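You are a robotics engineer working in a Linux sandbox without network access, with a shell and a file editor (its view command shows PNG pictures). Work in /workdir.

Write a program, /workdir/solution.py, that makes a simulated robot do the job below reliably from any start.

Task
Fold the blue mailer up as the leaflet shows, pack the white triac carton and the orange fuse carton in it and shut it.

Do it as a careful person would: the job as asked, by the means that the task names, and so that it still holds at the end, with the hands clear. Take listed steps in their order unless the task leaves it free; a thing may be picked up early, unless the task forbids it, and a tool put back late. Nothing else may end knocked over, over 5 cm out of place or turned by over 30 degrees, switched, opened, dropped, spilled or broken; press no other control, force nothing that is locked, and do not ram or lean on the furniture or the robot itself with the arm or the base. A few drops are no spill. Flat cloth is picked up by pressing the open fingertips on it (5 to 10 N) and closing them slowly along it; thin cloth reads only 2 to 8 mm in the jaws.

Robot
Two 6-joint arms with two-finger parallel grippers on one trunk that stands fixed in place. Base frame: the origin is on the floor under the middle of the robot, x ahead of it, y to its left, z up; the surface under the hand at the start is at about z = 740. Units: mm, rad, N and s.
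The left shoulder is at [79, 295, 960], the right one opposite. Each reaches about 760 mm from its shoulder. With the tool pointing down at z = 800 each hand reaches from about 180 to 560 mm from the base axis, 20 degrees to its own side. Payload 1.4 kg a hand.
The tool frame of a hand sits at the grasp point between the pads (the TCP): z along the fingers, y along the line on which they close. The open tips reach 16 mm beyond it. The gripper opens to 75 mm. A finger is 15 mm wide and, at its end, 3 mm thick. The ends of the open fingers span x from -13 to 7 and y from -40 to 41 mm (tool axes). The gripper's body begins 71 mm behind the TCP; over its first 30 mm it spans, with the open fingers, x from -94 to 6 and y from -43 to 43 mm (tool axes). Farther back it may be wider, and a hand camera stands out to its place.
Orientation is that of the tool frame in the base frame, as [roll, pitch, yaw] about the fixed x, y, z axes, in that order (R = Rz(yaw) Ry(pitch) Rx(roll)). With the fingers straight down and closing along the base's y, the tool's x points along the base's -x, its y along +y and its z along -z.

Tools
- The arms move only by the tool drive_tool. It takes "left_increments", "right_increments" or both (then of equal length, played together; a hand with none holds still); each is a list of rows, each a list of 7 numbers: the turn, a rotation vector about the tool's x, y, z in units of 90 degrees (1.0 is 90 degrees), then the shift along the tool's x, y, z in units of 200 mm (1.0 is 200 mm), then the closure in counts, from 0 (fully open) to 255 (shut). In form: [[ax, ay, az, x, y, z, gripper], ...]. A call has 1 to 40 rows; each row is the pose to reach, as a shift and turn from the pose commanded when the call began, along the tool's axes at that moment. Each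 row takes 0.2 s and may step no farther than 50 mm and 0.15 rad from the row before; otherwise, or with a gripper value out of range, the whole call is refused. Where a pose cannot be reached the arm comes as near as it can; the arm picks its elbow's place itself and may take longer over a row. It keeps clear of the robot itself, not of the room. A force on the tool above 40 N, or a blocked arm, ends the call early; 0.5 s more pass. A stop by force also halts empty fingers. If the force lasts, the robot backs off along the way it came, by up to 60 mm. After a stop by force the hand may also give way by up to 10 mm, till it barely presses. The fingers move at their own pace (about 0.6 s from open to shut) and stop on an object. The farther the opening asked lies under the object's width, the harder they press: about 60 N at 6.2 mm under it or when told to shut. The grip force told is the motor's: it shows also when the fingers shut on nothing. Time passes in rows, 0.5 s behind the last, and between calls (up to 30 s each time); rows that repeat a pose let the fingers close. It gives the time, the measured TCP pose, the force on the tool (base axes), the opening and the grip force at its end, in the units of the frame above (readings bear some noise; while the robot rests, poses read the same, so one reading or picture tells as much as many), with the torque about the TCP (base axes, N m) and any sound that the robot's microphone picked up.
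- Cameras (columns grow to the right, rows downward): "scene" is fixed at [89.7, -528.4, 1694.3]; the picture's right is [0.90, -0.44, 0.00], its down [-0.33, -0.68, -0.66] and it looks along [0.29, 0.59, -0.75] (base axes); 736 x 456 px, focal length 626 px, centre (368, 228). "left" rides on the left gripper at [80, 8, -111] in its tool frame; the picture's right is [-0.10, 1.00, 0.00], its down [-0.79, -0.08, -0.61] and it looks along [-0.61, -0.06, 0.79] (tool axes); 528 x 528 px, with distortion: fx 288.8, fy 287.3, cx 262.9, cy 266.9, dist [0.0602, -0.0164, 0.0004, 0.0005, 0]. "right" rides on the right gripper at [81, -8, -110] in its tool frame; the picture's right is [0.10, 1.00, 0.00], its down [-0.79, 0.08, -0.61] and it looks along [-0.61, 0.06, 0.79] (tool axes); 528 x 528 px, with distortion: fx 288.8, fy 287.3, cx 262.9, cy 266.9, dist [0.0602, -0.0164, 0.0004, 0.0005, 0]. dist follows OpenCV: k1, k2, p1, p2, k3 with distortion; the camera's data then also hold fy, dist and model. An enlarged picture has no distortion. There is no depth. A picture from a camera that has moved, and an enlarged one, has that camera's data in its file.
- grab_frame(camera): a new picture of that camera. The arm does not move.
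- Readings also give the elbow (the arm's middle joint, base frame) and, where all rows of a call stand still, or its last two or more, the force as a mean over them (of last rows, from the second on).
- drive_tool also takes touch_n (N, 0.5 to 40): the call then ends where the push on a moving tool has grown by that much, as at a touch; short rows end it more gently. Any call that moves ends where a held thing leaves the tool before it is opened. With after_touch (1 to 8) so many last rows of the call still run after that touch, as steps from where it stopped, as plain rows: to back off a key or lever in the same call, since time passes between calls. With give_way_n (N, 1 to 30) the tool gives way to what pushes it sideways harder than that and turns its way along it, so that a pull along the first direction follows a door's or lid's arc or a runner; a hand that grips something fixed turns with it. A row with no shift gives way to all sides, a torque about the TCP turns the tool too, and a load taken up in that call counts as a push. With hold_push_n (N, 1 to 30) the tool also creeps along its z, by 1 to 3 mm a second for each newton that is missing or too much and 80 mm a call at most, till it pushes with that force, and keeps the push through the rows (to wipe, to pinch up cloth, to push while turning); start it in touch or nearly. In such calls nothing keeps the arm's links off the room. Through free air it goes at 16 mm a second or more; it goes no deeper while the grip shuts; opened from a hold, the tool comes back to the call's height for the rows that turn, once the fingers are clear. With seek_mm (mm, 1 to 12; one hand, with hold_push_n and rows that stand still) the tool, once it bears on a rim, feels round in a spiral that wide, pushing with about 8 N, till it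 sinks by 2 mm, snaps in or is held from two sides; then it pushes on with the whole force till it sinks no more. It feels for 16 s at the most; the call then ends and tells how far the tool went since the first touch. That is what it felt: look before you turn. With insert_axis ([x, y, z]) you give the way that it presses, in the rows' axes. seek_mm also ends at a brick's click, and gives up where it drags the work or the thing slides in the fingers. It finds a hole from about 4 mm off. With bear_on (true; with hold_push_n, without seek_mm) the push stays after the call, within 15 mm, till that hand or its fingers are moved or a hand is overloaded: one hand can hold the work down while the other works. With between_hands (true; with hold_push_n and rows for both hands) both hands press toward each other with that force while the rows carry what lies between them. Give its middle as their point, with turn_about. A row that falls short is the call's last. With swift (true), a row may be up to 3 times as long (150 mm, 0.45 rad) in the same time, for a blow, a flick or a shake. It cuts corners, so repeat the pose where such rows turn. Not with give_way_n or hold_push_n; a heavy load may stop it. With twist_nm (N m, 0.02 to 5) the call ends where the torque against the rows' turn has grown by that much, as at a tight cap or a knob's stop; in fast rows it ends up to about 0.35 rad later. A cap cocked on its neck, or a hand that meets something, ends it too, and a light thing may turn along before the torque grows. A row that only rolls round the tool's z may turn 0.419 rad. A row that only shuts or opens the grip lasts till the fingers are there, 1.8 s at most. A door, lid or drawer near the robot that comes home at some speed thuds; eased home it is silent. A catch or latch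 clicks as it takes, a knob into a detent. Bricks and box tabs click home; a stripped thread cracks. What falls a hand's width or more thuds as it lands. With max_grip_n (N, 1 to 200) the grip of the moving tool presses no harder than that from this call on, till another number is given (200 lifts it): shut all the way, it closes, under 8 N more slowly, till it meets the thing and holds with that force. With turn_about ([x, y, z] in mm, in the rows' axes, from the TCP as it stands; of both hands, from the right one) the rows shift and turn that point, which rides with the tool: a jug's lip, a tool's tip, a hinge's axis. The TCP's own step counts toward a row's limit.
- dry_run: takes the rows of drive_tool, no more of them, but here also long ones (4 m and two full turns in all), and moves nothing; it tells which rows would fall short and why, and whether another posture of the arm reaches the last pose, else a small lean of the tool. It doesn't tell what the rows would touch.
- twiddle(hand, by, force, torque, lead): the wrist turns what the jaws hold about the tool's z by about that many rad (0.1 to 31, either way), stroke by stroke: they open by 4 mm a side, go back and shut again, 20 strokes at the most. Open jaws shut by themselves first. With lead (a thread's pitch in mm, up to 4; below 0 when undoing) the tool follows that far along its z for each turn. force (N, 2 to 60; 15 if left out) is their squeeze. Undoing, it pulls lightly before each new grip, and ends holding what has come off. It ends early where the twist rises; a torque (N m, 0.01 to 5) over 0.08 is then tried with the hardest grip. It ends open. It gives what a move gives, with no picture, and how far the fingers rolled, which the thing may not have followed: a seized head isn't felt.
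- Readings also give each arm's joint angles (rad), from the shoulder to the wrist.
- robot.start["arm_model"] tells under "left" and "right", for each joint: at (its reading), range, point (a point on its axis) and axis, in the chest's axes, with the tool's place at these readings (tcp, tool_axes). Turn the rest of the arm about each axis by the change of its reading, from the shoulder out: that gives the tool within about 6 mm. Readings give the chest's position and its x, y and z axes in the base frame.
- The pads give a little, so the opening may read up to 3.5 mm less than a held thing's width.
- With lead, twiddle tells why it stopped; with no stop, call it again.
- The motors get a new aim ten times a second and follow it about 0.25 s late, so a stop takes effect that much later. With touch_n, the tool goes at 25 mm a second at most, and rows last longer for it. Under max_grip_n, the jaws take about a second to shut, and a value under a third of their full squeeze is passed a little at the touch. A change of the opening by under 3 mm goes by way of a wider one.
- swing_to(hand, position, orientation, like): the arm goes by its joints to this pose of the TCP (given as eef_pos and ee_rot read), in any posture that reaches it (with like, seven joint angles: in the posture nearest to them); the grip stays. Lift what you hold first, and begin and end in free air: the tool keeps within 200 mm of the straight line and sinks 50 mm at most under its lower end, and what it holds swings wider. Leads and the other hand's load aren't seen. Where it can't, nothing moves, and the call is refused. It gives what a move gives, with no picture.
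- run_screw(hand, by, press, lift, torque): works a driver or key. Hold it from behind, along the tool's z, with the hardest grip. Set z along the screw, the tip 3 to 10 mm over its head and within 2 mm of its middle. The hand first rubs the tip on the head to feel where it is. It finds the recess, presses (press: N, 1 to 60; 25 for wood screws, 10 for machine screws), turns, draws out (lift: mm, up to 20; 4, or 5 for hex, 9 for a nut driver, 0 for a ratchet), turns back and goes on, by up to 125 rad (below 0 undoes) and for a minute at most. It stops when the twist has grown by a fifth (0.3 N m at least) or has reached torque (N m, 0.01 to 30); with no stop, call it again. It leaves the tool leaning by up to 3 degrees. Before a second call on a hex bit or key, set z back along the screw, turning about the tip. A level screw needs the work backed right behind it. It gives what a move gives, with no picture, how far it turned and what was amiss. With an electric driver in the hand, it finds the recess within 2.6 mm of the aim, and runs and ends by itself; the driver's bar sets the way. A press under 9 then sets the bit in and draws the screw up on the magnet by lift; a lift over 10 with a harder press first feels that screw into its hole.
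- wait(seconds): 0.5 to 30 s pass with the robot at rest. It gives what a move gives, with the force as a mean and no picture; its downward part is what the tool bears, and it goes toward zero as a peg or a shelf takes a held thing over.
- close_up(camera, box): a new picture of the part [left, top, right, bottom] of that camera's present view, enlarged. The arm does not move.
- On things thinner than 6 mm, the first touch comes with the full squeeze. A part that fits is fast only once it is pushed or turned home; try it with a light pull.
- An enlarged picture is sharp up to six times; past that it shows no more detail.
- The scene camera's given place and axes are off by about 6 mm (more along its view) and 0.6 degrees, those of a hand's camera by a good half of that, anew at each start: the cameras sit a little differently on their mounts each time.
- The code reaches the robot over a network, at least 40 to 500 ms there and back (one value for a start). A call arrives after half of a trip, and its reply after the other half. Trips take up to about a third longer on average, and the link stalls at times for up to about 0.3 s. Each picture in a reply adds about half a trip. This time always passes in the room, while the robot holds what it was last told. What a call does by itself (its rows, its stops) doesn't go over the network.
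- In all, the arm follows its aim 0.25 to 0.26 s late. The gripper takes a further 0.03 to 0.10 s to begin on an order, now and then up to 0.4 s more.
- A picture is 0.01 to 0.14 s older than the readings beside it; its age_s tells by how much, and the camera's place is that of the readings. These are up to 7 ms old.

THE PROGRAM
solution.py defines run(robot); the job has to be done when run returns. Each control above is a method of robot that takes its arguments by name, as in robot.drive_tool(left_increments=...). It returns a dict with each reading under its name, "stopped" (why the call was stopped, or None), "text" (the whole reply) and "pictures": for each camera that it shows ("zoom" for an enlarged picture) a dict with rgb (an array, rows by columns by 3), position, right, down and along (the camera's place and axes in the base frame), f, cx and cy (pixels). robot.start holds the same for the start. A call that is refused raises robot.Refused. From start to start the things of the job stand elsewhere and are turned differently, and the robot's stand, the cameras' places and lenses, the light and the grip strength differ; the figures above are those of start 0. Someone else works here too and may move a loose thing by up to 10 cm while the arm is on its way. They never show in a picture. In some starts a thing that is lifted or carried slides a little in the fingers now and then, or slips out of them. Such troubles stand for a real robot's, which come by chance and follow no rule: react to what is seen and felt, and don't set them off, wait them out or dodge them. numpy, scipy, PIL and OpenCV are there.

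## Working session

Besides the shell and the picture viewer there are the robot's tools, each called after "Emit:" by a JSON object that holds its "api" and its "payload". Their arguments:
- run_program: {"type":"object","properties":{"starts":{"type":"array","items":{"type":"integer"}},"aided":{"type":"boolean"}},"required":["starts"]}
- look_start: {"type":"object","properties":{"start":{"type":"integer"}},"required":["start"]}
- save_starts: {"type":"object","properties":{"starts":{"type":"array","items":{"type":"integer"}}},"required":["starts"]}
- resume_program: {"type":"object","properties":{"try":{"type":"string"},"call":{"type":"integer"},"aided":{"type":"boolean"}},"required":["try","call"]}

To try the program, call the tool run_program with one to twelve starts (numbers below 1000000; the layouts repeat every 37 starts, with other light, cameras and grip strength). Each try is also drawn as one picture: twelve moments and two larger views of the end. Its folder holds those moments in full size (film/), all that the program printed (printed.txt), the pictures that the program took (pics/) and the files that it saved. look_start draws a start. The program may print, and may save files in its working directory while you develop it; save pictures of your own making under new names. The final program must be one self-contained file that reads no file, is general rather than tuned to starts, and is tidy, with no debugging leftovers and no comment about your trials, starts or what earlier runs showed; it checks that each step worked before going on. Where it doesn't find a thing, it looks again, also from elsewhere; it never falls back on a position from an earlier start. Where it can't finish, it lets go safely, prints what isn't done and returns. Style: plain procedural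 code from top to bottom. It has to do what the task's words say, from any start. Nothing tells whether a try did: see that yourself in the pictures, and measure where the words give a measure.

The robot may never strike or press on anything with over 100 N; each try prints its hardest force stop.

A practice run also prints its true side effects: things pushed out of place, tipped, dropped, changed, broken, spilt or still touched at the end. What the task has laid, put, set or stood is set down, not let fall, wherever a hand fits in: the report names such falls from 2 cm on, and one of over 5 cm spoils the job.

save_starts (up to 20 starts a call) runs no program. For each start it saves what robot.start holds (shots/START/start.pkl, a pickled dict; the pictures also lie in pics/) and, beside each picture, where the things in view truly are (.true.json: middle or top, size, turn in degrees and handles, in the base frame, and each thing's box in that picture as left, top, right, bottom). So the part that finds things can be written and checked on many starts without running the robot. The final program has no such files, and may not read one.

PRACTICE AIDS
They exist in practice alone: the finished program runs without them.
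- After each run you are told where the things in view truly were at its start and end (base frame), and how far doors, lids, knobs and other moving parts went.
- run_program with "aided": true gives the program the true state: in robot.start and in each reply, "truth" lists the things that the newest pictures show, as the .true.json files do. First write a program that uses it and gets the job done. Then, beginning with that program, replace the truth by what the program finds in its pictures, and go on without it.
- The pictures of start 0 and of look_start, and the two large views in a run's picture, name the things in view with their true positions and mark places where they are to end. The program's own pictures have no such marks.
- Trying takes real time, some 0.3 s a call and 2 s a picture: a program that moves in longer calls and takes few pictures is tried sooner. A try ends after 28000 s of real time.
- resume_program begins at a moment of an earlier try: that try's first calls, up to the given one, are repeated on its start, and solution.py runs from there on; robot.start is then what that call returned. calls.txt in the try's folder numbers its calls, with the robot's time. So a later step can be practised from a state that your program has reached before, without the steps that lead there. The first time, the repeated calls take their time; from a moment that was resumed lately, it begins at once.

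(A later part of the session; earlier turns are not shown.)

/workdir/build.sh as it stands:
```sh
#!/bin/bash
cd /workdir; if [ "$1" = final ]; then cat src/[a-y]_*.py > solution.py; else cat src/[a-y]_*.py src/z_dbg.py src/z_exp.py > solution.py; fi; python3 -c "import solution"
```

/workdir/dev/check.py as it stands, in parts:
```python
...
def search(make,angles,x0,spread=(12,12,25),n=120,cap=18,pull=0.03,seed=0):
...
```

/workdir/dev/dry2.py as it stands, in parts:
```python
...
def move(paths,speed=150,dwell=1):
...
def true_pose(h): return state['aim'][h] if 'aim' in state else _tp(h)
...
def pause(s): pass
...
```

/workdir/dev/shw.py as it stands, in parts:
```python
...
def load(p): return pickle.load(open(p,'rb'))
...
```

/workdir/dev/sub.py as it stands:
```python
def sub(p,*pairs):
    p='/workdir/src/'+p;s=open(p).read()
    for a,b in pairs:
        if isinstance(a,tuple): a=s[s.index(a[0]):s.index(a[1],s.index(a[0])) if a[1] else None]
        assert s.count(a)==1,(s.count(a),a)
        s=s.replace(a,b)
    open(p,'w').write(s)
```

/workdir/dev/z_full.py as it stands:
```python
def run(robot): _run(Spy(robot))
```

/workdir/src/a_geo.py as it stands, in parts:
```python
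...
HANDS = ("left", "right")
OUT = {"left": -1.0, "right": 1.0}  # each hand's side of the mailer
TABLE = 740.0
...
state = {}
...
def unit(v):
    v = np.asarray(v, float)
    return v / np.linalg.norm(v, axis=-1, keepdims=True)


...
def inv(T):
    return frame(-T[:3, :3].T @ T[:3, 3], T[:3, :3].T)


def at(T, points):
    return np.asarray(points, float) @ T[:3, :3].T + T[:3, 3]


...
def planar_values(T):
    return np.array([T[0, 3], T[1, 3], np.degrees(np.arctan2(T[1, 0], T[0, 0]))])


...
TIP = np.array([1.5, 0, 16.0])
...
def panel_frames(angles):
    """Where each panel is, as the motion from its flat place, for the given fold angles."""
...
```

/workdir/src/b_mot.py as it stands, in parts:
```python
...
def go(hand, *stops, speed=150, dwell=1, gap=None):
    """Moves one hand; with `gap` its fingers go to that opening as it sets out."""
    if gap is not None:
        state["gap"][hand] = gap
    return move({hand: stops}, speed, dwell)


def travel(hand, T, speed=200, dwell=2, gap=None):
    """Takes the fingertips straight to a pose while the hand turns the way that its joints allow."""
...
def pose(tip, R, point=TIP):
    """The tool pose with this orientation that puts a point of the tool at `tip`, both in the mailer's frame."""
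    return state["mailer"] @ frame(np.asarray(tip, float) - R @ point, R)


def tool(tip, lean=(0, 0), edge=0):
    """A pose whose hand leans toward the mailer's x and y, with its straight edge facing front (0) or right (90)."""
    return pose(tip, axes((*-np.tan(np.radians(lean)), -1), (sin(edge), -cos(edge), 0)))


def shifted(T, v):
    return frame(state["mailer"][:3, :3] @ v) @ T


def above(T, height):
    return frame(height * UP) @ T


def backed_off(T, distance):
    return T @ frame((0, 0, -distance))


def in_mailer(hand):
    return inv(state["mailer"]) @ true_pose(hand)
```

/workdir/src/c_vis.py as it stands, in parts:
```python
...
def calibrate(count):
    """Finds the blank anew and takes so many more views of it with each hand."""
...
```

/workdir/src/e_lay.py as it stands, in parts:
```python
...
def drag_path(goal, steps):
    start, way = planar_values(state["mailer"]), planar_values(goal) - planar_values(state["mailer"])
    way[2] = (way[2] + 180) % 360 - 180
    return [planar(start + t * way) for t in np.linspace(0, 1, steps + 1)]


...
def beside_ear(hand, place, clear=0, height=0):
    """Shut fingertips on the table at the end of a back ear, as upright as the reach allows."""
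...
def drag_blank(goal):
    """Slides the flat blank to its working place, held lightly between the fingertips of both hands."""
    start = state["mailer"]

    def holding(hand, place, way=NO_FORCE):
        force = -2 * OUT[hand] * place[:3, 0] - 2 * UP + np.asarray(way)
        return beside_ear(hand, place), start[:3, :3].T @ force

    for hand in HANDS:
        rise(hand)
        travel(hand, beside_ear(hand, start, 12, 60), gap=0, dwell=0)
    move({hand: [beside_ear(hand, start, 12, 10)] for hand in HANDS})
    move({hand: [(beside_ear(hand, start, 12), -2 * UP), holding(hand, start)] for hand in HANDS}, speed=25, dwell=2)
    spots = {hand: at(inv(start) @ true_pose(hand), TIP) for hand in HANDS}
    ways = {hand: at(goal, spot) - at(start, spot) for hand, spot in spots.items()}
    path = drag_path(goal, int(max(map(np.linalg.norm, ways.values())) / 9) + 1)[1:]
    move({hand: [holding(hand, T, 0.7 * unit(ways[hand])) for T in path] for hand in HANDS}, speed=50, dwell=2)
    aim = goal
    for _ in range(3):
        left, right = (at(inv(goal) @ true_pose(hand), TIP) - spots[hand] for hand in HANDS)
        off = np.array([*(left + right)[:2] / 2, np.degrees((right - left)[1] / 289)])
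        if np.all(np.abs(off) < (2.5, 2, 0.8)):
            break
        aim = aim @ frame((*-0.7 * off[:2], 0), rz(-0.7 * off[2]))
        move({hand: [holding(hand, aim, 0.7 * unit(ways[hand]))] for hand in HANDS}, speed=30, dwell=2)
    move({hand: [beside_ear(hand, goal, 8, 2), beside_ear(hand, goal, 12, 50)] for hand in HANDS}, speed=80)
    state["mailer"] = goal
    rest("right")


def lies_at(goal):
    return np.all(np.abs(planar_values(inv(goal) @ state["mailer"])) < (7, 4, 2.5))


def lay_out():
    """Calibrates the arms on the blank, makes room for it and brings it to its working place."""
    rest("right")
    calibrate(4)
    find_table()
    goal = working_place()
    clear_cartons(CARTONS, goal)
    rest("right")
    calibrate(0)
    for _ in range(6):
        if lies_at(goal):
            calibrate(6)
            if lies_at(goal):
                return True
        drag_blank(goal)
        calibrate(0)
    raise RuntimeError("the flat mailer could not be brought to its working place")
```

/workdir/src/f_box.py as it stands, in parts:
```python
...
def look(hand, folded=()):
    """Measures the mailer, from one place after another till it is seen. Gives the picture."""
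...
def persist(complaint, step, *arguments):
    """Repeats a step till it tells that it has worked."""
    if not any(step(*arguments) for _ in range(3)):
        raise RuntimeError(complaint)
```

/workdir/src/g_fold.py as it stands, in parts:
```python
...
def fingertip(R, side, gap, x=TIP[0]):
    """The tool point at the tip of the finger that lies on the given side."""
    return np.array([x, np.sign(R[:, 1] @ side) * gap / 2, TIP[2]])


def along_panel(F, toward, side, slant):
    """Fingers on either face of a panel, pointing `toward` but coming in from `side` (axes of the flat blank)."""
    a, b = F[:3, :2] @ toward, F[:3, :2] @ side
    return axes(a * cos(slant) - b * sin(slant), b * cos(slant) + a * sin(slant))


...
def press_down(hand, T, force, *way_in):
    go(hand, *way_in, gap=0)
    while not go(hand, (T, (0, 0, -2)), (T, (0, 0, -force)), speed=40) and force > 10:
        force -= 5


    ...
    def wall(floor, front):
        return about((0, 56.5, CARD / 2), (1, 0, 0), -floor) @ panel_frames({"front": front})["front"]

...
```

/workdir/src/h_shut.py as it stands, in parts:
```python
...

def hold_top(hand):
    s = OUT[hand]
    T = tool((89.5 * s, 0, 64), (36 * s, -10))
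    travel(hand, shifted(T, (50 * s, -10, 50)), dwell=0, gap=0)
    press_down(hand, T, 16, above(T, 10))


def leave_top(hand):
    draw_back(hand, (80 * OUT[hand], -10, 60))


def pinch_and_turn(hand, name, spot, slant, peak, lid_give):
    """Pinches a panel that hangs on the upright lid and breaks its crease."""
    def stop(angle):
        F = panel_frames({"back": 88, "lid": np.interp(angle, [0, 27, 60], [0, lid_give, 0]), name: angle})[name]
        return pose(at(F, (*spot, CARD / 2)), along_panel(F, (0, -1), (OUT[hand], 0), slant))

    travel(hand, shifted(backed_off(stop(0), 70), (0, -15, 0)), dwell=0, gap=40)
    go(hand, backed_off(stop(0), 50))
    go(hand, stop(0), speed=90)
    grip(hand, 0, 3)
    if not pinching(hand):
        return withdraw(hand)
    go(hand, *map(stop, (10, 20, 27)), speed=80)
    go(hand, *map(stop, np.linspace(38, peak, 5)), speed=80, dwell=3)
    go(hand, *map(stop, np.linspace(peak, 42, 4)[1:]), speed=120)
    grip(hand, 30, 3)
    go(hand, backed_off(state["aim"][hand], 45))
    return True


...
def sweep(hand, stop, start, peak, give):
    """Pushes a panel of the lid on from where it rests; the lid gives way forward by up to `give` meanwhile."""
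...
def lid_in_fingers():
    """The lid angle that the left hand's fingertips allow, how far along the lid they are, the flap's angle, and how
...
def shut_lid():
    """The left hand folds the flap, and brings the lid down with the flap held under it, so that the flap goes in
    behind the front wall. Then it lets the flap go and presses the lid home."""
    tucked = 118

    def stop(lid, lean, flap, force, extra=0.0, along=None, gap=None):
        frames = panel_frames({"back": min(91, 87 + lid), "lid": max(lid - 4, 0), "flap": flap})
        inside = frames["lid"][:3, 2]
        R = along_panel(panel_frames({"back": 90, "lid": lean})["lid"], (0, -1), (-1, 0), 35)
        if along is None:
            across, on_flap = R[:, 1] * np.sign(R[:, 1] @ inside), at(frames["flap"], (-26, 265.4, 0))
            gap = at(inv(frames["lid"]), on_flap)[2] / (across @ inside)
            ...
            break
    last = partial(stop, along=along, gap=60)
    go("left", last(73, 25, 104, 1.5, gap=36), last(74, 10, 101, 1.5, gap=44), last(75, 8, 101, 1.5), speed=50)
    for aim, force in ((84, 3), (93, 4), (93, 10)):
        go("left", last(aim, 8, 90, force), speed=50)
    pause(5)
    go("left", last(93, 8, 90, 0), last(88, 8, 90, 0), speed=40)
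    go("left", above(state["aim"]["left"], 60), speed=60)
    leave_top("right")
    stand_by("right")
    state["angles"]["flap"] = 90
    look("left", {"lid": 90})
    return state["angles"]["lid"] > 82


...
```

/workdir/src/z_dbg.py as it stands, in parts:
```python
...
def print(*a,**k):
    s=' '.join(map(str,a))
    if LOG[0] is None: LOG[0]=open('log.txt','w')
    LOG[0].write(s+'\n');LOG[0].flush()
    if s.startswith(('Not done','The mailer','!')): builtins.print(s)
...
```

```bash
cd /workdir; cat > dev/lidtab.py <<'E'
import re,sys,glob
for d in sys.argv[1:]:
    t=open(d+'/log.txt').read()
    if 'hold_top' not in t: continue
    t=t[t.index('hold_top'):]
    lid=flap=back=0;pos=None;out=[]
    for l in t.split('\n'):
        m=re.search(r'\blid=(-?\d+)',l); lid=int(m[1]) if m else lid
        m=re.search(r'flap=(-?\d+)',l); flap=int(m[1]) if m else flap
        m=re.search(r'blue\[(\d+), (\d+), \d+, (-?\d+)',l)
        if l.startswith('press_down') and '-1' in l and 'F' in l: hold=re.search(r'r (\[.*?\])',l)[1]
        if l.startswith(('shut_lid','tuck')): out.append('%d/%d'%(lid,flap)+('(%s,%s)'%(m[1],m[3]) if m else ''))
    print(d[5:],hold,' '.join(o for i,o in enumerate(out) if i==0 or o!=out[i-1]))
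E
python3 dev/lidtab.py runs/060_start* runs/065_start*
```

```text
060_start0 [93 -4 60] 0/0 6/103 4/103 4/107 10/110 10/112 10/115 20/122 34/126 42/124 51/127 60/133 60/128 63/123 68/120 65/102 78/99 90/89
060_start1 [92 -5 60] 0/0 4/103 4/105 4/108 11/112 21/116 33/122 41/127 41/125 48/121 58/124 58/120 64/118 71/114 66/102 79/98 90/90
060_start10 [94 -5 58] 0/0 7/103 7/105 4/108 13/116 19/125 30/126 43/126(392,-87) 43/120 51/120(394,-87) 51/120 51/113(396,-87) 64/102(399,-88) 67/102 71/102 71/102(393,-86) 83/95 91/88
060_start2 [92 -5 60] 0/0 3/107 3/109 3/110 12/119 19/116 19/119 32/128 38/128 46/136 46/131 46/127 56/127 61/123 68/120 68/102 78/98 90/90
060_start3 [93 -5 58] 0/0 6/105 4/109 13/113 11/113 22/122 33/122 42/126 49/130 47/126 58/122(398,-87) 64/114 70/111(400,-87) 70/102(398,-87) 82/96 91/88
060_start6 [93 -4 60] -1/0 6/102 5/106 13/109 13/114 23/115 39/115 50/115 60/111(403,-91) 69/111 69/102 80/97 91/88
060_start9 [91 -5 60] 0/0 4/106 4/108 11/113 11/117 19/117 31/125 36/134 36/129 45/127 53/127 58/126 65/124 65/102 76/99 88/91 91/88
065_start11 [93 -1 63] 0/0 8/104 8/107 18/107 29/107 43/102 58/102(401,-90) 56/92 64/92 70/88(404,-91) 70/88 70/88(411,-94) 70/88 79/74 81/61 88/49 92/20 94/3 90/19 60/19
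065_start12 [94 -3 61] -1/0 8/101 6/105 13/111 13/113 13/117 22/120 35/120 48/123 56/128 54/121 61/126(357,-88) 61/130 61/123 64/121 71/116 68/102 79/98 90/89
065_start13 [92 -3 61] 0/0 3/108 3/111 12/114 21/114 26/124 28/132 28/130 28/128 29/137 29/133 29/131 53/115 56/115 56/117 64/117 64/119 71/117 71/120 67/102 79/98 91/89 91/89(407,-88) 91/89
065_start14 [93 -5 60] 0/0 5/105 5/108 5/111 12/113 22/113 36/113 36/117 47/117 57/117 68/114 68/102 79/98 91/88
065_start15 [91 -5 59] -1/0 8/99 6/101 4/104 12/110 12/113 12/119 19/124 33/124 42/127 42/132 42/129 50/129 50/126 61/123 66/118 71/118 68/102 80/97 91/89
065_start17 [93 -4 60] -1/0 3/107 3/109 3/111 12/113 22/113 36/116 46/116 56/116 67/114 67/102 79/98 91/88
065_start18 [92 -3 60] 0/0 9/98 6/101 6/104 14/110 14/114 24/114 24/116 42/118 54/120 64/120(392,-91) 64/120 62/118 73/110 70/101 82/96 91/88
065_start4 [94 -3 61] 0/0 8/99 6/101 13/108 13/112 23/115 36/115 48/115 57/115 67/121(393,-91) 67/112 69/116 69/108 69/102 80/98 90/89
065_start5 [91 -4 62] 0/0 8/99 5/102 5/105 10/110 10/113 20/122 33/125 43/131 43/130(393,-88) 41/130 50/130 50/126 59/128 59/124 63/124 69/120 69/102 79/98 91/89
065_start7 [140 -41   1] 0/0 4/109(388,-87) 4/109 4/110 12/115 23/115 36/111 47/111(392,-87) 55/109(396,-88) 55/102(398,-88) 65/92(401,-89) 70/88 74/66(398,-87) 82/62(396,-87) 86/33 86/21 86/34(398,-87) 54/36
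065_start8 [94 -4 60] 0/0 6/106 6/109 13/113 13/115 22/115 36/115(365,-89) 45/119 53/116(370,-89) 53/111(372,-90) 53/108 61/102(376,-91) 61/100 67/92(378,-91) 73/84 73/69(373,-89) 81/69 86/38 86/35 84/50 53/50
```

```bash
cd /workdir; grep -n "drag_blank\|blue\[" runs/065_start16/log.txt | cut -c1-230 | tail -50
```

```text
1:rest:688 #1 r [ 541 -142  165] off [1 0 1] F [ 0  0 -1] g75.0/0 blue[344, 189, 741, -91, 0] orange[537, -52, 749, 33, 0] white[406, -176, 749, -93, 0]
81:drag_blank:1123 #129 l [-156   77   58] off [ 0  1 -2] F [0 0 0] g0.0/41 
82:drag_blank:1123 #130 r [156  72  59] off [ 0 -4 -2] F [1 0 2] g0.0/40 
83:drag_blank:1124 #131 l [-155   78    8] off [ 1  2 -2] F [0 0 1] g0.0/41 r [157  72   9] off [ 0 -4 -2] F [ 1 -1  3] g0.0/40 
84:drag_blank:1125 #132 l [-147   78    0] off [-3  2  0] F [ 3  0 -2] g0.0/41 r [140  74   0] off [-5 -2 -1] F [-1  0 -1] g0.0/41 blue[344, 193, 742, -90, 0]
85:drag_blank:1129 #133 l [-93 107   0] off [-6 -8  0] F [ 4  2 -3] g0.0/41 r [195 122   0] off [ -6 -11  -1] F [ 0  2 -2] g0.0/41 blue[374, 138, 741, -89, 0]
86:drag_blank:1137 #134 l [-90 110   0] off [ -4 -11   0] F [ 4  2 -3] g0.0/41 r [199 129   0] off [ -4 -11  -1] F [-1  2 -3] g0.0/41 blue[378, 134, 742, -89, 0]
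87:drag_blank:1137 #135 l [-89 111   0] off [ -3 -14   0] F [ 3  2 -2] g0.0/41 r [199 130   0] off [ -3 -12  -1] F [-1  2 -3] g0.0/40 
88:drag_blank:1137 #136 l [-89 112   0] off [ -2 -17   0] F [ 3  3 -3] g0.0/41 r [199 130   0] off [ -3 -13  -1] F [-1  2 -3] g0.0/40 
89:drag_blank:1138 #137 l [-100  113   48] off [-1 -1 -2] F [0 0 1] g0.0/41 r [212 132  49] off [-1 -3 -2] F [0 0 0] g0.0/41 
97:drag_blank:1123 #147 l [-157   75   59] off [ 0 -1 -1] F [0 0 1] g0.0/41 
98:drag_blank:1123 #148 r [155  73  62] off [-1 -3  1] F [0 0 1] g0.0/34 
99:drag_blank:1124 #149 l [-156   77   10] off [0 1 0] F [0 0 0] g0.0/41 r [155  73  10] off [-1 -3  0] F [1 0 2] g0.0/34 
100:drag_blank:1125 #150 l [-154   77    0] off [-10   1   0] F [ 3  0 -3] g0.0/41 r [141  72   0] off [-3 -4 -1] F [-1  0 -1] g0.0/33 blue[379, 137, 742, -89, 0]
101:drag_blank:1129 #151 l [-144   80    0] off [-4 -3  0] F [ 3  1 -3] g0.0/41 r [145  80   0] off [ -4 -15  -1] F [-1  3 -2] g0.0/33 blue[381, 135, 742, -89, 0]
102:drag_blank:1137 #152 l [-143   80    0] off [ 0 -5  0] F [ 3  1 -2] g0.0/40 r [145  84   0] off [ -1 -18  -1] F [-2  3 -4] g0.0/33 
103:drag_blank:1137 #153 l [-143   80    0] off [ 2 -7  0] F [ 2  2 -3] g0.0/41 r [144  87   0] off [  1 -20  -1] F [-3  4 -4] g0.0/33 
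104:drag_blank:1137 #154 l [-143   80    1] off [ 4 -9  1] F [ 2  2 -3] g0.0/41 r [145  88   0] off [  4 -22  -1] F [-3  4 -4] g0.0/33 
105:drag_blank:1138 #155 l [-150   81   48] off [ 2 -1 -2] F [0 0 0] g0.0/41 r [161  94  48] off [ 1 -1 -2] F [0 0 0] g0.0/34 
113:drag_blank:1123 #165 l [-157   75   62] off [ 0 -1  2] F [ 0  0 -1] g0.0/41 
114:drag_blank:1123 #166 r [157  76  60] off [0 0 0] F [0 0 0] g0.0/41 
115:drag_blank:1124 #167 l [-156   76   10] off [1 0 0] F [0 0 0] g0.0/42 r [155  77  12] off [-1  1  1] F [ 0  0 -1] g0.0/41 
116:drag_blank:1125 #168 l [-154   74    0] off [-9 -2  0] F [ 4  0 -2] g0.0/41 r [139  72   0] off [-6 -4 -1] F [-1  0 -1] g0.0/40 blue[382, 140, 742, -89, 0]
117:drag_blank:1129 #169 l [-141   79    0] off [-3 -2  0] F [ 3  1 -2] g0.0/41 r [147  80   0] off [ -3 -11  -1] F [-1  2 -2] g0.0/41 blue[385, 133, 741, -88, 0]
118:drag_blank:1137 #170 l [-140   79    0] off [ 3 -2  0] F [ 2  1 -2] g0.0/41 r [146  81   0] off [  1 -14  -1] F [-2  2 -3] g0.0/40 
119:drag_blank:1137 #171 l [-141   79    0] off [ 6 -1  0] F [ 2  1 -2] g0.0/41 r [146  83   0] off [  5 -16  -1] F [-3  3 -3] g0.0/40 blue[387, 133, 742, -88, 0]
120:drag_blank:1137 #172 l [-143   80    0] off [8 0 0] F [ 1  1 -2] g0.0/41 r [145  84   0] off [  8 -17  -1] F [-3  3 -4] g0.0/40 
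121:drag_blank:1138 #173 l [-150   79   46] off [ 0 -1 -4] F [0 0 1] g0.0/40 r [162  90  48] off [ 0 -1 -2] F [0 0 0] g0.0/41 
129:drag_blank:1123 #183 l [-156   76   62] off [1 0 2] F [ 0  0 -1] g0.0/40 
130:drag_blank:1123 #184 r [157  77  63] off [0 1 2] F [-1  1 -2] g0.0/41 
131:drag_blank:1124 #185 l [-156   78   10] off [1 2 0] F [0 0 0] g0.0/40 r [157  76  12] off [0 0 1] F [ 0  0 -1] g0.0/41 
132:drag_blank:1125 #186 l [-154   77    0] off [-9  1  0] F [ 3  0 -2] g0.0/40 r [140  74   0] off [-5 -2 -1] F [-1  0 -1] g0.0/41 blue[387, 138, 741, -88, 0]
133:drag_blank:1129 #187 l [-146   77    0] off [-8  1  0] F [ 4  0 -2] g0.0/40 r [144  78   0] off [-6 -6 -1] F [-1  2 -3] g0.0/41 
134:drag_blank:1138 #188 l [-152   76   49] off [-2  0 -1] F [0 0 0] g0.0/40 r [163  81  50] off [ 0 -3 -1] F [0 0 0] g0.0/41 
142:drag_blank:1123 #198 l [-153   75   59] off [ 3 -1 -1] F [0 0 1] g0.0/41 
143:drag_blank:1123 #199 r [156  77  62] off [0 1 1] F [0 0 0] g0.0/38 
144:drag_blank:1124 #200 l [-152   75   11] off [ 4 -1  1] F [-1  0  1] g0.0/41 r [156  76  13] off [-1  0  2] F [0 0 0] g0.0/38 
145:drag_blank:1125 #201 l [-150   71    0] off [-6 -5  0] F [ 3  1 -2] g0.0/40 r [138  72   0] off [-7 -4  0] F [ 0  0 -1] g0.0/38 blue[386, 144, 742, -88, 0]
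146:drag_blank:1129 #202 l [-139   75    0] off [-5 -3  0] F [ 4  1 -3] g0.0/41 r [149  78   0] off [-5 -6 -1] F [-1  1 -2] g0.0/38 blue[390, 135, 742, -88, 0]
147:drag_blank:1138 #203 l [-148   78   49] off [-2  0 -1] F [0 0 0] g0.0/41 r [164  83  48] off [-2 -1 -2] F [0 0 0] g0.0/38 
155:drag_blank:1123 #213 l [-157   73   58] off [-1 -3 -2] F [0 0 2] g0.0/40 
156:drag_blank:1123 #214 r [155  75  61] off [-1 -1  0] F [0 0 0] g0.0/41 
157:drag_blank:1124 #215 l [-156   77   11] off [0 1 1] F [0 0 0] g0.0/40 r [155  75  11] off [-1 -1  0] F [0 0 1] g0.0/41 
158:drag_blank:1125 #216 l [-154   75    0] off [-9 -1  0] F [ 3  0 -3] g0.0/40 r [137  74   1] off [-7 -2  0] F [-1  0 -1] g0.0/41 blue[389, 141, 742, -88, 0]
159:drag_blank:1129 #217 l [-140   75    0] off [-2  1  0] F [ 3  0 -2] g0.0/40 r [148  77   0] off [-3 -5 -1] F [-1  1 -2] g0.0/40 blue[391, 130, 742, -87, 0]
160:drag_blank:1137 #218 l [-139   75    0] off [5 2 0] F [ 2  0 -2] g0.0/40 r [147  77   0] off [ 2 -6 -1] F [-2  1 -3] g0.0/41 
161:drag_blank:1137 #219 l [-140   75    0] off [8 3 0] F [ 1  0 -2] g0.0/41 r [147  77   0] off [ 6 -7 -1] F [-2  1 -3] g0.0/40 
162:drag_blank:1137 #220 l [-141   75    0] off [12  4  0] F [ 0 -1 -1] g0.0/40 r [146  77   0] off [10 -8 -1] F [-3  1 -3] g0.0/41 
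163:drag_blank:1138 #221 l [-148   75   48] off [ 2  1 -2] F [0 0 0] g0.0/40 r [163  81  50] off [ 0 -1 -1] F [0 0 0] g0.0/41 
```

```bash
cd /workdir; python3 - <<'E'
exec(open('dev/sub.py').read())
sub('e_lay.py',(('    spots = {hand: at(inv(start) @ true_pose(hand), TIP)','    move({hand: [beside_ear(hand, goal, 8, 2)'),
'''    spots = {hand: (OUT[hand] * 144.5, at(in_mailer(hand), TIP)[1], 0) for hand in HANDS}
    ways = {hand: at(goal, spot) - at(start, spot) for hand, spot in spots.items()}
    pushes = {hand: 0.7 * unit(way) for hand, way in ways.items()}
    path = drag_path(goal, int(max(map(np.linalg.norm, ways.values())) / 9) + 1)[1:]
    move({hand: [holding(hand, T, pushes[hand]) for T in path] for hand in HANDS}, speed=50, dwell=2)
    for _ in range(4):
        lacks = {hand: spots[hand] - at(inv(goal) @ true_pose(hand), TIP) for hand in HANDS}
        lacks = {hand: ((lacks["left"][0] + lacks["right"][0]) / 2, lack[1], 0) for hand, lack in lacks.items()}
        if np.abs(list(lacks.values())).max() < 2.5:
            break
        pushes = {hand: pushes[hand] + 0.15 * goal[:3, :3] @ lacks[hand] for hand in HANDS}
        move({hand: [holding(hand, goal, pushes[hand])] for hand in HANDS}, speed=30, dwell=3)
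'''),
('''def lies_at(goal):
    return np.all(np.abs(planar_values(inv(goal) @ state["mailer"])) < (7, 4, 2.5))''',
'''def lies_at(goal, slack=1.0):
    return np.all(np.abs(planar_values(inv(goal) @ state["mailer"])) < slack * np.array([7, 4, 2.5]))'''),
('''    for _ in range(6):
        if lies_at(goal):
            calibrate(6)
            if lies_at(goal):
''','''    for slack in (1, 1, 1, 1.2, 1.5, 1.8, 2.2):
        if lies_at(goal, slack):
            calibrate(6)
            if lies_at(goal, slack + 0.2):
'''))
sub('h_shut.py',
(('def hold_top(hand)','def leave_top'),
'''def hold_top(hand):
    """Pins the box with the fingertips on the top of a side wall. Tells whether they stayed on it."""
    s = OUT[hand]
    T = tool((88 * s, 0, 64), (36 * s, -10))
    travel(hand, shifted(T, (50 * s, -10, 50)), dwell=0, gap=0)
    go(hand, above(T, 10), dwell=2)
    off = (at(in_mailer(hand), TIP) - (88 * s, 0, 74)) * (1, 0, 0)
    press_down(hand, shifted(T, -off), 16, above(shifted(T, -off), 6))
    if at(in_mailer(hand), TIP)[2] > 52:
        return True
    T = true_pose(hand)
    go(hand, above(T, TABLE + 100 - at(T, TIP)[2]))
    look(hand)
    return False


'''),
('    go(hand, backed_off(state["aim"][hand], 45))\n    return True','    go(hand, backed_off(state["aim"][hand], 60))\n    return True'),
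(('    tucked = 118','    leave_top("right")'),
'''    x, tucked = 25, 118

    def stop(lid, lean, flap, force, inward=0.0, deeper=0.0, along=None, gap=None):
        frames = panel_frames({"back": min(91, 87 + lid), "lid": max(lid - 4, 0), "flap": flap})
        outward, inside = frames["lid"][:3, 1:3].T
        R = along_panel(panel_frames({"back": 90, "lid": lean})["lid"], (0, -1), (-1, 0), 35)
        if along is None:
            across, on_flap = R[:, 1] * np.sign(R[:, 1] @ inside), at(frames["flap"], (x, 265.4, 0))
            gap = at(inv(frames["lid"]), on_flap)[2] / (across @ inside)
            tip = on_flap - gap * across - deeper * outward
        else:
            tip = at(frames["lid"], (x, 118.4 + along, 0))
        return pose(tip, R, fingertip(R, -inside, gap, 4)), force * inside - inward * outward, gap

    persist("the box could not be held down", hold_top, "right")
    travel("left", tool((-130, 20, 250), (-35, -10), -70), dwell=0)
    pinch_and_turn("left", "flap", (-46, 250), 42, 80, 10)
    sweep("left", partial(sweeping, "left", "flap", (x, 265), 35, 0), 42, 116, 19)
    deeper = 0.0
    for aim, lean, force in ((4, -5, -0.5), (14, 3, 1.2), (24, 12, 2.8), (34, 21, 2.8), (44, 30, 1.5), (54, 38, 0.8),
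                             (61, 43, 0.6), (66, 47, 0.6), (71, 50, 0.6)):
        for _ in range(3):
            go("left", stop(aim, lean, tucked, force, 3, deeper), speed=50)
            lid, along, flap, down = lid_in_fingers()
            print("      est", np.round([aim, lid, along, flap, down, deeper]), at(in_mailer("right"), TIP))
            deeper = np.clip(deeper + 0.7 * np.radians(tucked - flap) * down, -6, 10)
            if abs(flap - tucked) < 6:
                break
        if lid > 67:
            break
    last = partial(stop, along=along, gap=60)
    go("left", last(73, 25, 104, 1.5, gap=36), last(74, 10, 101, 1.5, gap=44), last(75, 8, 101, 1.5), speed=50)
    for aim, force in ((84, 3), (93, 4), (93, 10)):
        go("left", last(aim, 8, 90, force), speed=50)
    pause(5)
    go("left", last(93, 8, 90, 0), last(88, 8, 90, 0), speed=40)
    go("left", above(state["aim"]["left"], 60), speed=60)
'''))
E
cat > src/z_exp.py <<'E'
def run(robot):
    t=robot.start['time_s']
    for s in (7,8,11):
        st=pickle.load(open('/workdir/runs/065_start%d/state_wingleft.pkl'%s,'rb'))
        if abs(st['reply']['time_s']-t)<8: load(robot,'065_start%d/state_wingleft.pkl'%s)
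    builtins.print(shut_lid())
E
./build.sh; python3 dev/dry2.py "[(359,128,-88),(401,118,-88)]" | grep -v "est \["
```

```text
(359, 128, -88)
<genexpr> fold_front scoop r:1382 0 | rails-guard -7 finger-guard 6
fold_box fold_walls fold_side l:1600 9 | arms 7
fold_wing leave_front draw_back l:1353 12 | joint 7
close_box shut_lid pinch_and_turn l:1793 14 | lean -6
whole close_box shut_lid l:1874 14 | arms -1
whole close_box shut_lid l:1883 14 | arms -1
whole close_box shut_lid l:1885 14 | arms 6
whole close_box shut_lid l:1887 14 | arms 6
(401, 118, -88)
persist <genexpr> fold_front r:1435 0 | lean -4
persist <genexpr> fold_front r:1439 0 | lean -4
fold_box fold_walls fold_side l:1600 9 | arms 7
whole close_box shut_lid l:1874 14 | arms -1
whole close_box shut_lid l:1883 14 | arms -1
whole close_box shut_lid l:1885 14 | arms 6
whole close_box shut_lid l:1887 14 | arms 6
```

```bash
cd /workdir; grep -n "def apart" -A6 dev/check.py; sed -n 1,30p dev/check.py; sed -i 's/x, tucked = 25, 118/x, tucked = 12, 118/' src/h_shut.py; ./build.sh; python3 dev/dry2.py "[(359,128,-88),(401,118,-88)]" | grep -v "est \[" | grep shut
```

```text
73:def apart(pa,pb):
74-    def d(A,B): return (cdist(A[:,:3],B[:,:3])-A[:,None,3]-B[None,:,3]).min()
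75-    A=np.vstack([v for k,v in pa.items() if k!='caps'])[::2];B=np.vstack([v for k,v in pb.items() if k!='caps'])[::2]
76-    return min(d(A,B)-10,d(pa['caps'],pb['caps']))
77-def tool(hand,tip,out,front,spin,point=TIP):
78-    s=-SIDE[hand]
79-    z=-unit((s*np.tan(np.radians(out)),-np.tan(np.radians(front)),1))
import os;os.environ['OMP_NUM_THREADS']=os.environ['OPENBLAS_NUM_THREADS']='1'
# offline reach / clearance checker (development only)
exec(open('/workdir/dev/geo.py').read())
from scipy.spatial.distance import cdist
np.set_printoptions(precision=0,suppress=True,linewidth=170)
TIP=np.array([1.5,0,16.])
def seg(a,b,r=0,step=7):
    a,b=np.array(a,float),np.array(b,float);n=max(2,int(np.linalg.norm(b-a)/step)+1)
    return [(*(a+(b-a)*t),r) for t in np.linspace(0,1,n)]
def poly(P,r=0): return [p for a,b in zip(P,P[1:]) for p in seg(a,b,r)]
_G={}
def gripper(gap):
    if gap in _G: return _G[gap]
    f=[]
    for s in (-1,1):
        g=gap/2
        for line in ([(7,0,16),(7,0,-63)],[(7,1.8,16),(7,7,-13),(7,23.3,-52),(7,23.3,-63)],
                     [(-4,0,16),(-43,2,-25),(-72,2,-45),(-94,2,-51),(-94,2,-63)],[(-4,1.8,16),(-12,7,-13),(-30,23,-52),(-94,12,-58)],[(-43,6,-25),(-30,23,-52)]):
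            f+=poly([(x,s*(g+y),z) for x,y,z in line])
    b=[]
    for z in (-63,-87): b+=poly([(6,-43,z),(6,43,z),(-95,43,z),(-95,-43,z),(6,-43,z)])
    b+=seg((-44,0,-100),(-44,0,-166),29,15)
    c=seg((-16,0,-120),(70,0,-120),9,12)+[(86,0,-120,24)]
    _G[gap]=(np.array(f),np.array(b),np.array(c));return _G[gap]
def body(hand,T,gap):
    q,m=joints_for(hand,T);fr=arm_frames(hand,q)
    parts={}
    for n,p in zip(('finger','rails','cam'),gripper(gap)): parts[n]=np.c_[at(T,p[:,:3]),p[:,3]]
    parts['wrist']=np.array(seg(at(fr[3],(235,0,250)),at(fr[3],(310,0,250)),31,15)+seg(at(fr[3],(300,0,250)),at(fr[3],(265,0,324)),30,15)+seg(at(fr[2],(265,0,324)),at(fr[2],(20,0,324)),33,25))
    G=at(T,(-44,0,-70));S=[at(fr[1],(20,0,0)),at(fr[2],(20,0,264)),at(fr[3],(265,0,324)),at(fr[4],(265,0,250)),G]
close_box shut_lid pinch_and_turn l:1793 14 | lean -6
```

Emit:
{"api": "resume_program", "payload": {"try": "065_start8", "call": 406, "aided": true}}

```text
start 8: the program ran to its end; ended at 1021 s after 42 calls; force stops 0; side effects: none; picture: runs/066_start8/film.png
truly, at the start (base frame, mm): blue mailer middle [296.0, 40.0, 741.0], turned -97.0 degrees; white triac carton middle [394.0, -252.0, 749.0], turned -95.0 degrees; blue mailer inside top [300.0, 40.0, 743.0], turned -97.0 degrees; orange fuse carton middle [291.0, -244.0, 749.0], turned 77.0 degrees; blue mailer right inner wall middle [273.0, -150.0, 741.0], turned to 0.0 degrees (shut 90.0, open 0.0); blue mailer right wall top middle [277.0, -117.0, 741.0], turned to 0.0 degrees (shut 90.0, open 0.0); blue mailer right outer wall middle [281.0, -83.0, 741.0], turned to -0.0 degrees (shut 90.0, open 0.0); blue mailer right back ear middle [367.0, -84.0, 741.0], turned to 0.0 degrees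 (shut 90.0, open 0.0); scorched processor middle [285.0, -325.0, 757.0], turned -90.0 degrees; blue mailer right front ear middle [197.0, -63.0, 741.0], turned to -0.0 degrees (shut 90.0, open 0.0); chip stand middle [285.0, -325.0, 747.0], turned -90.0 degrees; blue mailer left inner wall middle [320.0, 230.0, 741.0], turned to 0.0 degrees (shut 90.0, open 0.0); blue mailer right lid wing middle [455.0, -85.0, 741.0], turned to 0.0 degrees (shut 90.0, open 0.0); red thumb nut middle [453.0, -370.0, 790.0], turned -90.0 degrees; blue mailer left wall top middle [316.0, 197.0, 741.0], turned to 0.0 degrees (shut 90.0, open 0.0); blue mailer back wall middle [383.0, 29.0, 741.0], turned to -0.0 degrees (shut 90.0, open 0.0)
truly, at the end (base frame, mm): white triac carton middle [366.0, 159.0, 752.0], turned -179.0 degrees; blue mailer left wall top middle [361.0, 216.0, 803.0], turned to 81.2 degrees (shut 90.0, open 0.0); blue mailer right wall top middle [365.0, 36.0, 803.0], turned to 81.9 degrees (shut 90.0, open 0.0); blue mailer left outer wall middle [361.0, 219.0, 772.0], turned to 89.6 degrees (shut 90.0, open 0.0); blue mailer left front ear middle [328.0, 215.0, 772.0], turned to 89.5 degrees (shut 90.0, open 0.0); blue mailer right outer wall middle [365.0, 32.0, 772.0], turned to 89.6 degrees (shut 90.0, open 0.0); blue mailer left inner wall middle [361.0, 212.0, 774.0], turned to 98.1 degrees (shut 90.0, open 0.0); blue mailer right front ear middle [332.0, 35.0, 772.0], turned to 89.5 degrees (shut 90.0, open 0.0); blue mailer left lid wing middle [362.0, 207.0, 778.0], turned to 93.1 degrees (shut 90.0, open 0.0); blue mailer right inner wall middle [364.0, 39.0, 773.0], turned to 97.3 degrees (shut 90.0, open 0.0); blue mailer right lid wing middle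 [365.0, 45.0, 778.0], turned to 92.6 degrees (shut 90.0, open 0.0); blue mailer lid middle [363.0, 126.0, 800.0], turned to 91.1 degrees (shut 90.0, open 0.0); blue mailer tuck flap middle [309.0, 125.0, 771.0], turned to 88.5 degrees (shut 90.0, open 0.0); blue mailer front wall middle [305.0, 125.0, 772.0], turned to 87.1 degrees (shut 90.0, open 0.0); blue mailer back wall middle [419.0, 127.0, 772.0], turned to 91.3 degrees (shut 90.0, open 0.0); scorched processor middle [285.0, -325.0, 757.0], turned -90.0 degrees
truly, parts that move: blue mailer right inner wall turns from 90 (shut) to 0 (open) degrees: 0 at the start, -0.1 to 109.8 on the way, 97.3 at the end; blue mailer right wall top turns from 90 (shut) to 0 (open) degrees: 0 at the start, -0.1 to 98.8 on the way, 81.9 at the end; blue mailer right outer wall turns from 90 (shut) to 0 (open) degrees: -0 at the start, -0 to 90.4 on the way, 89.6 at the end; blue mailer right back ear turns from 90 (shut) to 0 (open) degrees: 0 at the start, -27.9 to 150.9 on the way, 89.5 at the end; blue mailer right front ear turns from 90 (shut) to 0 (open) degrees: -0 at the start, -17.6 to 152.6 on the way, 89.5 at the end; blue mailer left inner wall turns from 90 (shut) to 0 (open) degrees: 0 at the start, 0 to 110.4 on the way, 98.1 at the end; blue mailer right lid wing turns from 90 (shut) to 0 (open) degrees: 0 at the start, -11 to 163.3 on the way, 92.6 at the end; blue mailer left wall top turns from 90 (shut) to 0 (open) degrees: 0 at the start, 0 to 98.9 on the way, 81.2 at the end
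True
```

```bash
cd /workdir; cut -c1-200 runs/066_start8/log.txt
```

```text
hold_top:1764 #407 r [139 -11 114] off [ 1 -1  0] F [-1  0  0] g0.0/42 blue[363, 126, 741, -89, 0] LfrontE=90 Linner=98 Lwing=98 Louter=90 Ltop=81 RbackE=90 RfrontE=90 Rinner=98 Rwing=93 Router=90 Rto
hold_top:1765 #408 r [87 -1 75] off [-1 -1  1] F [0 1 0] g0.0/42 back=87 front=87
press_down:1346 #409 r [88  0 71] off [-2  0  1] F [1 0 1] g0.0/42 
press_down:1347 #410 r [90 -5 61] off [ 1 -5 -3] F [  1   0 -14] g0.0/42 
shut_lid:1867 #411 l [-131   18  248] off [-1 -2 -2] F [0 0 1] g74.9/0 
pinch_and_turn:1786 #412 l [-93  50 245] off [ 0  0 -1] F [0 0 1] g40.0/0 
pinch_and_turn:1787 #413 l [-79  63 231] off [ 0 -2 -1] F [0 0 1] g40.0/0 
pinch_and_turn:1788 #414 l [-45  63 193] off [ 1  0 -2] F [0 0 0] g40.0/0 
pinch_and_turn:1789 #415 l [-45  63 192] off [ 1 -1 -3] F [-1  0  1] g1.9/56 
pinch_and_turn:1792 #416 l [-46  26 187] off [ 0 -5 -3] F [ 1  3 -2] g2.2/56 lid=14 flap=21
pinch_and_turn:1793 #417 l [-46  41 178] off [0 0 0] F [0 0 0] g2.2/56 lid=1 flap=74
pinch_and_turn:1794 #418 l [-46  34 186] off [ 0 -3 -2] F [1 1 0] g1.9/55 lid=7 flap=40
pinch_and_turn:1795 #419 l [-46  34 187] off [ 0 -3 -1] F [ 1  1 -1] g30.1/0 lid=2
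pinch_and_turn:1796 #420 l [-86   3 219] off [ 0 -2  0] F [ 0 -1  1] g30.1/0 flap=38
sweep:1816 #421 l [ 12  68 212] off [0 0 1] F [ 0  0 -1] g19.8/0 
sweep:1817 #422 l [ 12  13 190] off [ 0 -1  1] F [ 1  0 -3] g39.0/0 back=91 lid=14 flap=52
sweep:1818 #423 l [ 11  25 176] off [-1 -5  3] F [ 1  2 -5] g47.0/1 flap=75
sweep:1819 #424 l [ 10  44 166] off [ -2 -10   7] F [ 2  3 -6] g44.2/1 lid=3 flap=102
shut_lid:1874 #425 l [ 12  26 158] off [ -3 -12   2] F [ 1  2 -5] g35.2/2 lid=6 flap=108
      est [  4.   8.  92. 107.  33.   0.] [90.3 -5.1 61.2]
shut_lid:1874 #426 l [ 13  28 154] off [ -1 -10   2] F [ 1  2 -4] g35.5/1 flap=114
      est [  4.   8.  88. 114.  35.   4.] [90.3 -5.1 61.2]
shut_lid:1874 #427 l [ 14   9 144] off [  0 -14  -1] F [ 0  2 -5] g33.9/5 lid=19 flap=116
      est [ 14.  21.  85. 116.  33.   6.] [90.3 -5.2 61.2]
shut_lid:1874 #428 l [ 13  -7 132] off [ -1 -18  -6] F [ 0  1 -4] g34.6/6 lid=32
      est [ 24.  34.  83. 114.  32.   7.] [90.3 -5.2 61.3]
shut_lid:1874 #429 l [ 12 -18 119] off [ -2 -17  -8] F [ 0  2 -4] g38.7/2 Lwing=93 lid=41
      est [ 34.  43.  81. 113.  36.   9.] [90.3 -5.2 61.3]
shut_lid:1874 #430 l [ 12 -21 108] off [ -2 -11  -7] F [ 2  5 -6] g38.7/2 lid=47 flap=120
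      est [ 44.  49.  79. 118.  38.  10.] [90.3 -5.3 61.3]
shut_lid:1874 #431 l [ 12 -24  96] off [-2 -6 -7] F [ 1  3 -3] g35.2/1 lid=56 flap=128
      est [ 54.  58.  77. 126.  38.  10.] [90.3 -5.3 61.3]
shut_lid:1874 #432 l [ 12 -22 102] off [-2 -2 -3] F [ 1  3 -4] g35.2/2 lid=51
      est [ 54.  53.  79. 125.  39.   6.] [90.2 -5.3 61.3]
shut_lid:1874 #433 l [ 12 -22 107] off [-2  1  1] F [ 1  2 -3] g35.5/2 lid=48 flap=126
      est [ 54.  50.  83. 123.  39.   3.] [90.2 -5.3 61.3]
shut_lid:1874 #434 l [ 12 -26 100] off [-3  4  2] F [ 0  1 -2] g35.2/2 lid=53
      est [ 61.  56.  83. 124.  39.   0.] [90.2 -5.4 61.3]
shut_lid:1874 #435 l [ 12 -29  96] off [-2  6  5] F [ 0  0 -1] g35.5/2 lid=56
      est [ 66.  58.  84. 122.  39.  -2.] [90.2 -5.4 61.3]
shut_lid:1874 #436 l [ 12 -32  89] off [-2  5  4] F [ 0  1 -2] g34.6/2 lid=62 flap=123
      est [ 71.  65.  85. 120.  37.  -4.] [90.2 -5.4 61.3]
shut_lid:1883 #437 l [ 15 -49  91] off [1 6 3] F [-1 -2  0] g60.5/1 lid=66 flap=102
shut_lid:1885 #438 l [ 16 -52  77] off [2 6 2] F [ 0 -1 -3] g60.5/1 lid=77 flap=99
shut_lid:1885 #439 l [ 12 -58  60] off [-2  2 -2] F [-1 -1 -2] g60.5/0 lid=90 flap=89
shut_lid:1885 #440 l [ 11 -60  57] off [-3  0 -5] F [-2 -2 -5] g60.5/1 
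shut_lid:1887 #442 l [ 11 -59  69] off [-3  0  0] F [1 0 0] g60.2/0 
shut_lid:1888 #443 l [ 13 -57 131] off [-1  2  1] F [ 1  0 -1] g60.2/0 
draw_back:1353 #444 r [168  -9 124] off [-1  1  0] F [0 0 0] g0.0/41 
stand_by:1272 #445 r [219 -20 131] off [-1  0  1] F [0 0 0] g0.0/42 
view_box:1279 #446 l [-102  -71  184] off [ 0 -2  1] F [ 0  1 -1] g74.9/0 
  MEASURE #447 l True moved [-0.1  0.9  0.1] {'lid': 100} err [1.9 1.  0.1]
stand_by:1272 #448 l [-220  -21  129] off [ 0 -1 -1] F [0 0 0] g74.9/0 LbackE=90
```

```bash
cd /workdir; python3 - <<'E'
exec(open('dev/sub.py').read())
sub('h_shut.py',
('''((4, -5, -0.5), (14, 3, 1.2), (24, 12, 2.8), (34, 21, 2.8), (44, 30, 1.5), (54, 38, 0.8),
                             (61, 43, 0.6), (66, 47, 0.6), (71, 50, 0.6)):''','''((4, -5, -0.5), (14, 3, 0.7), (24, 12, 2.3), (34, 21, 2.3), (44, 30, 1.4), (54, 38, 1),
                             (61, 43, 1), (66, 47, 1), (71, 50, 1), (75, 52, 1.2)):'''))
E
cp dev/z_full.py src/z_exp.py; ./build.sh; python3 dev/dry2.py "[(359,128,-88),(401,118,-88)]" | grep -v "est \[" | grep shut
```

```text
close_box shut_lid pinch_and_turn l:1793 14 | lean -6
```

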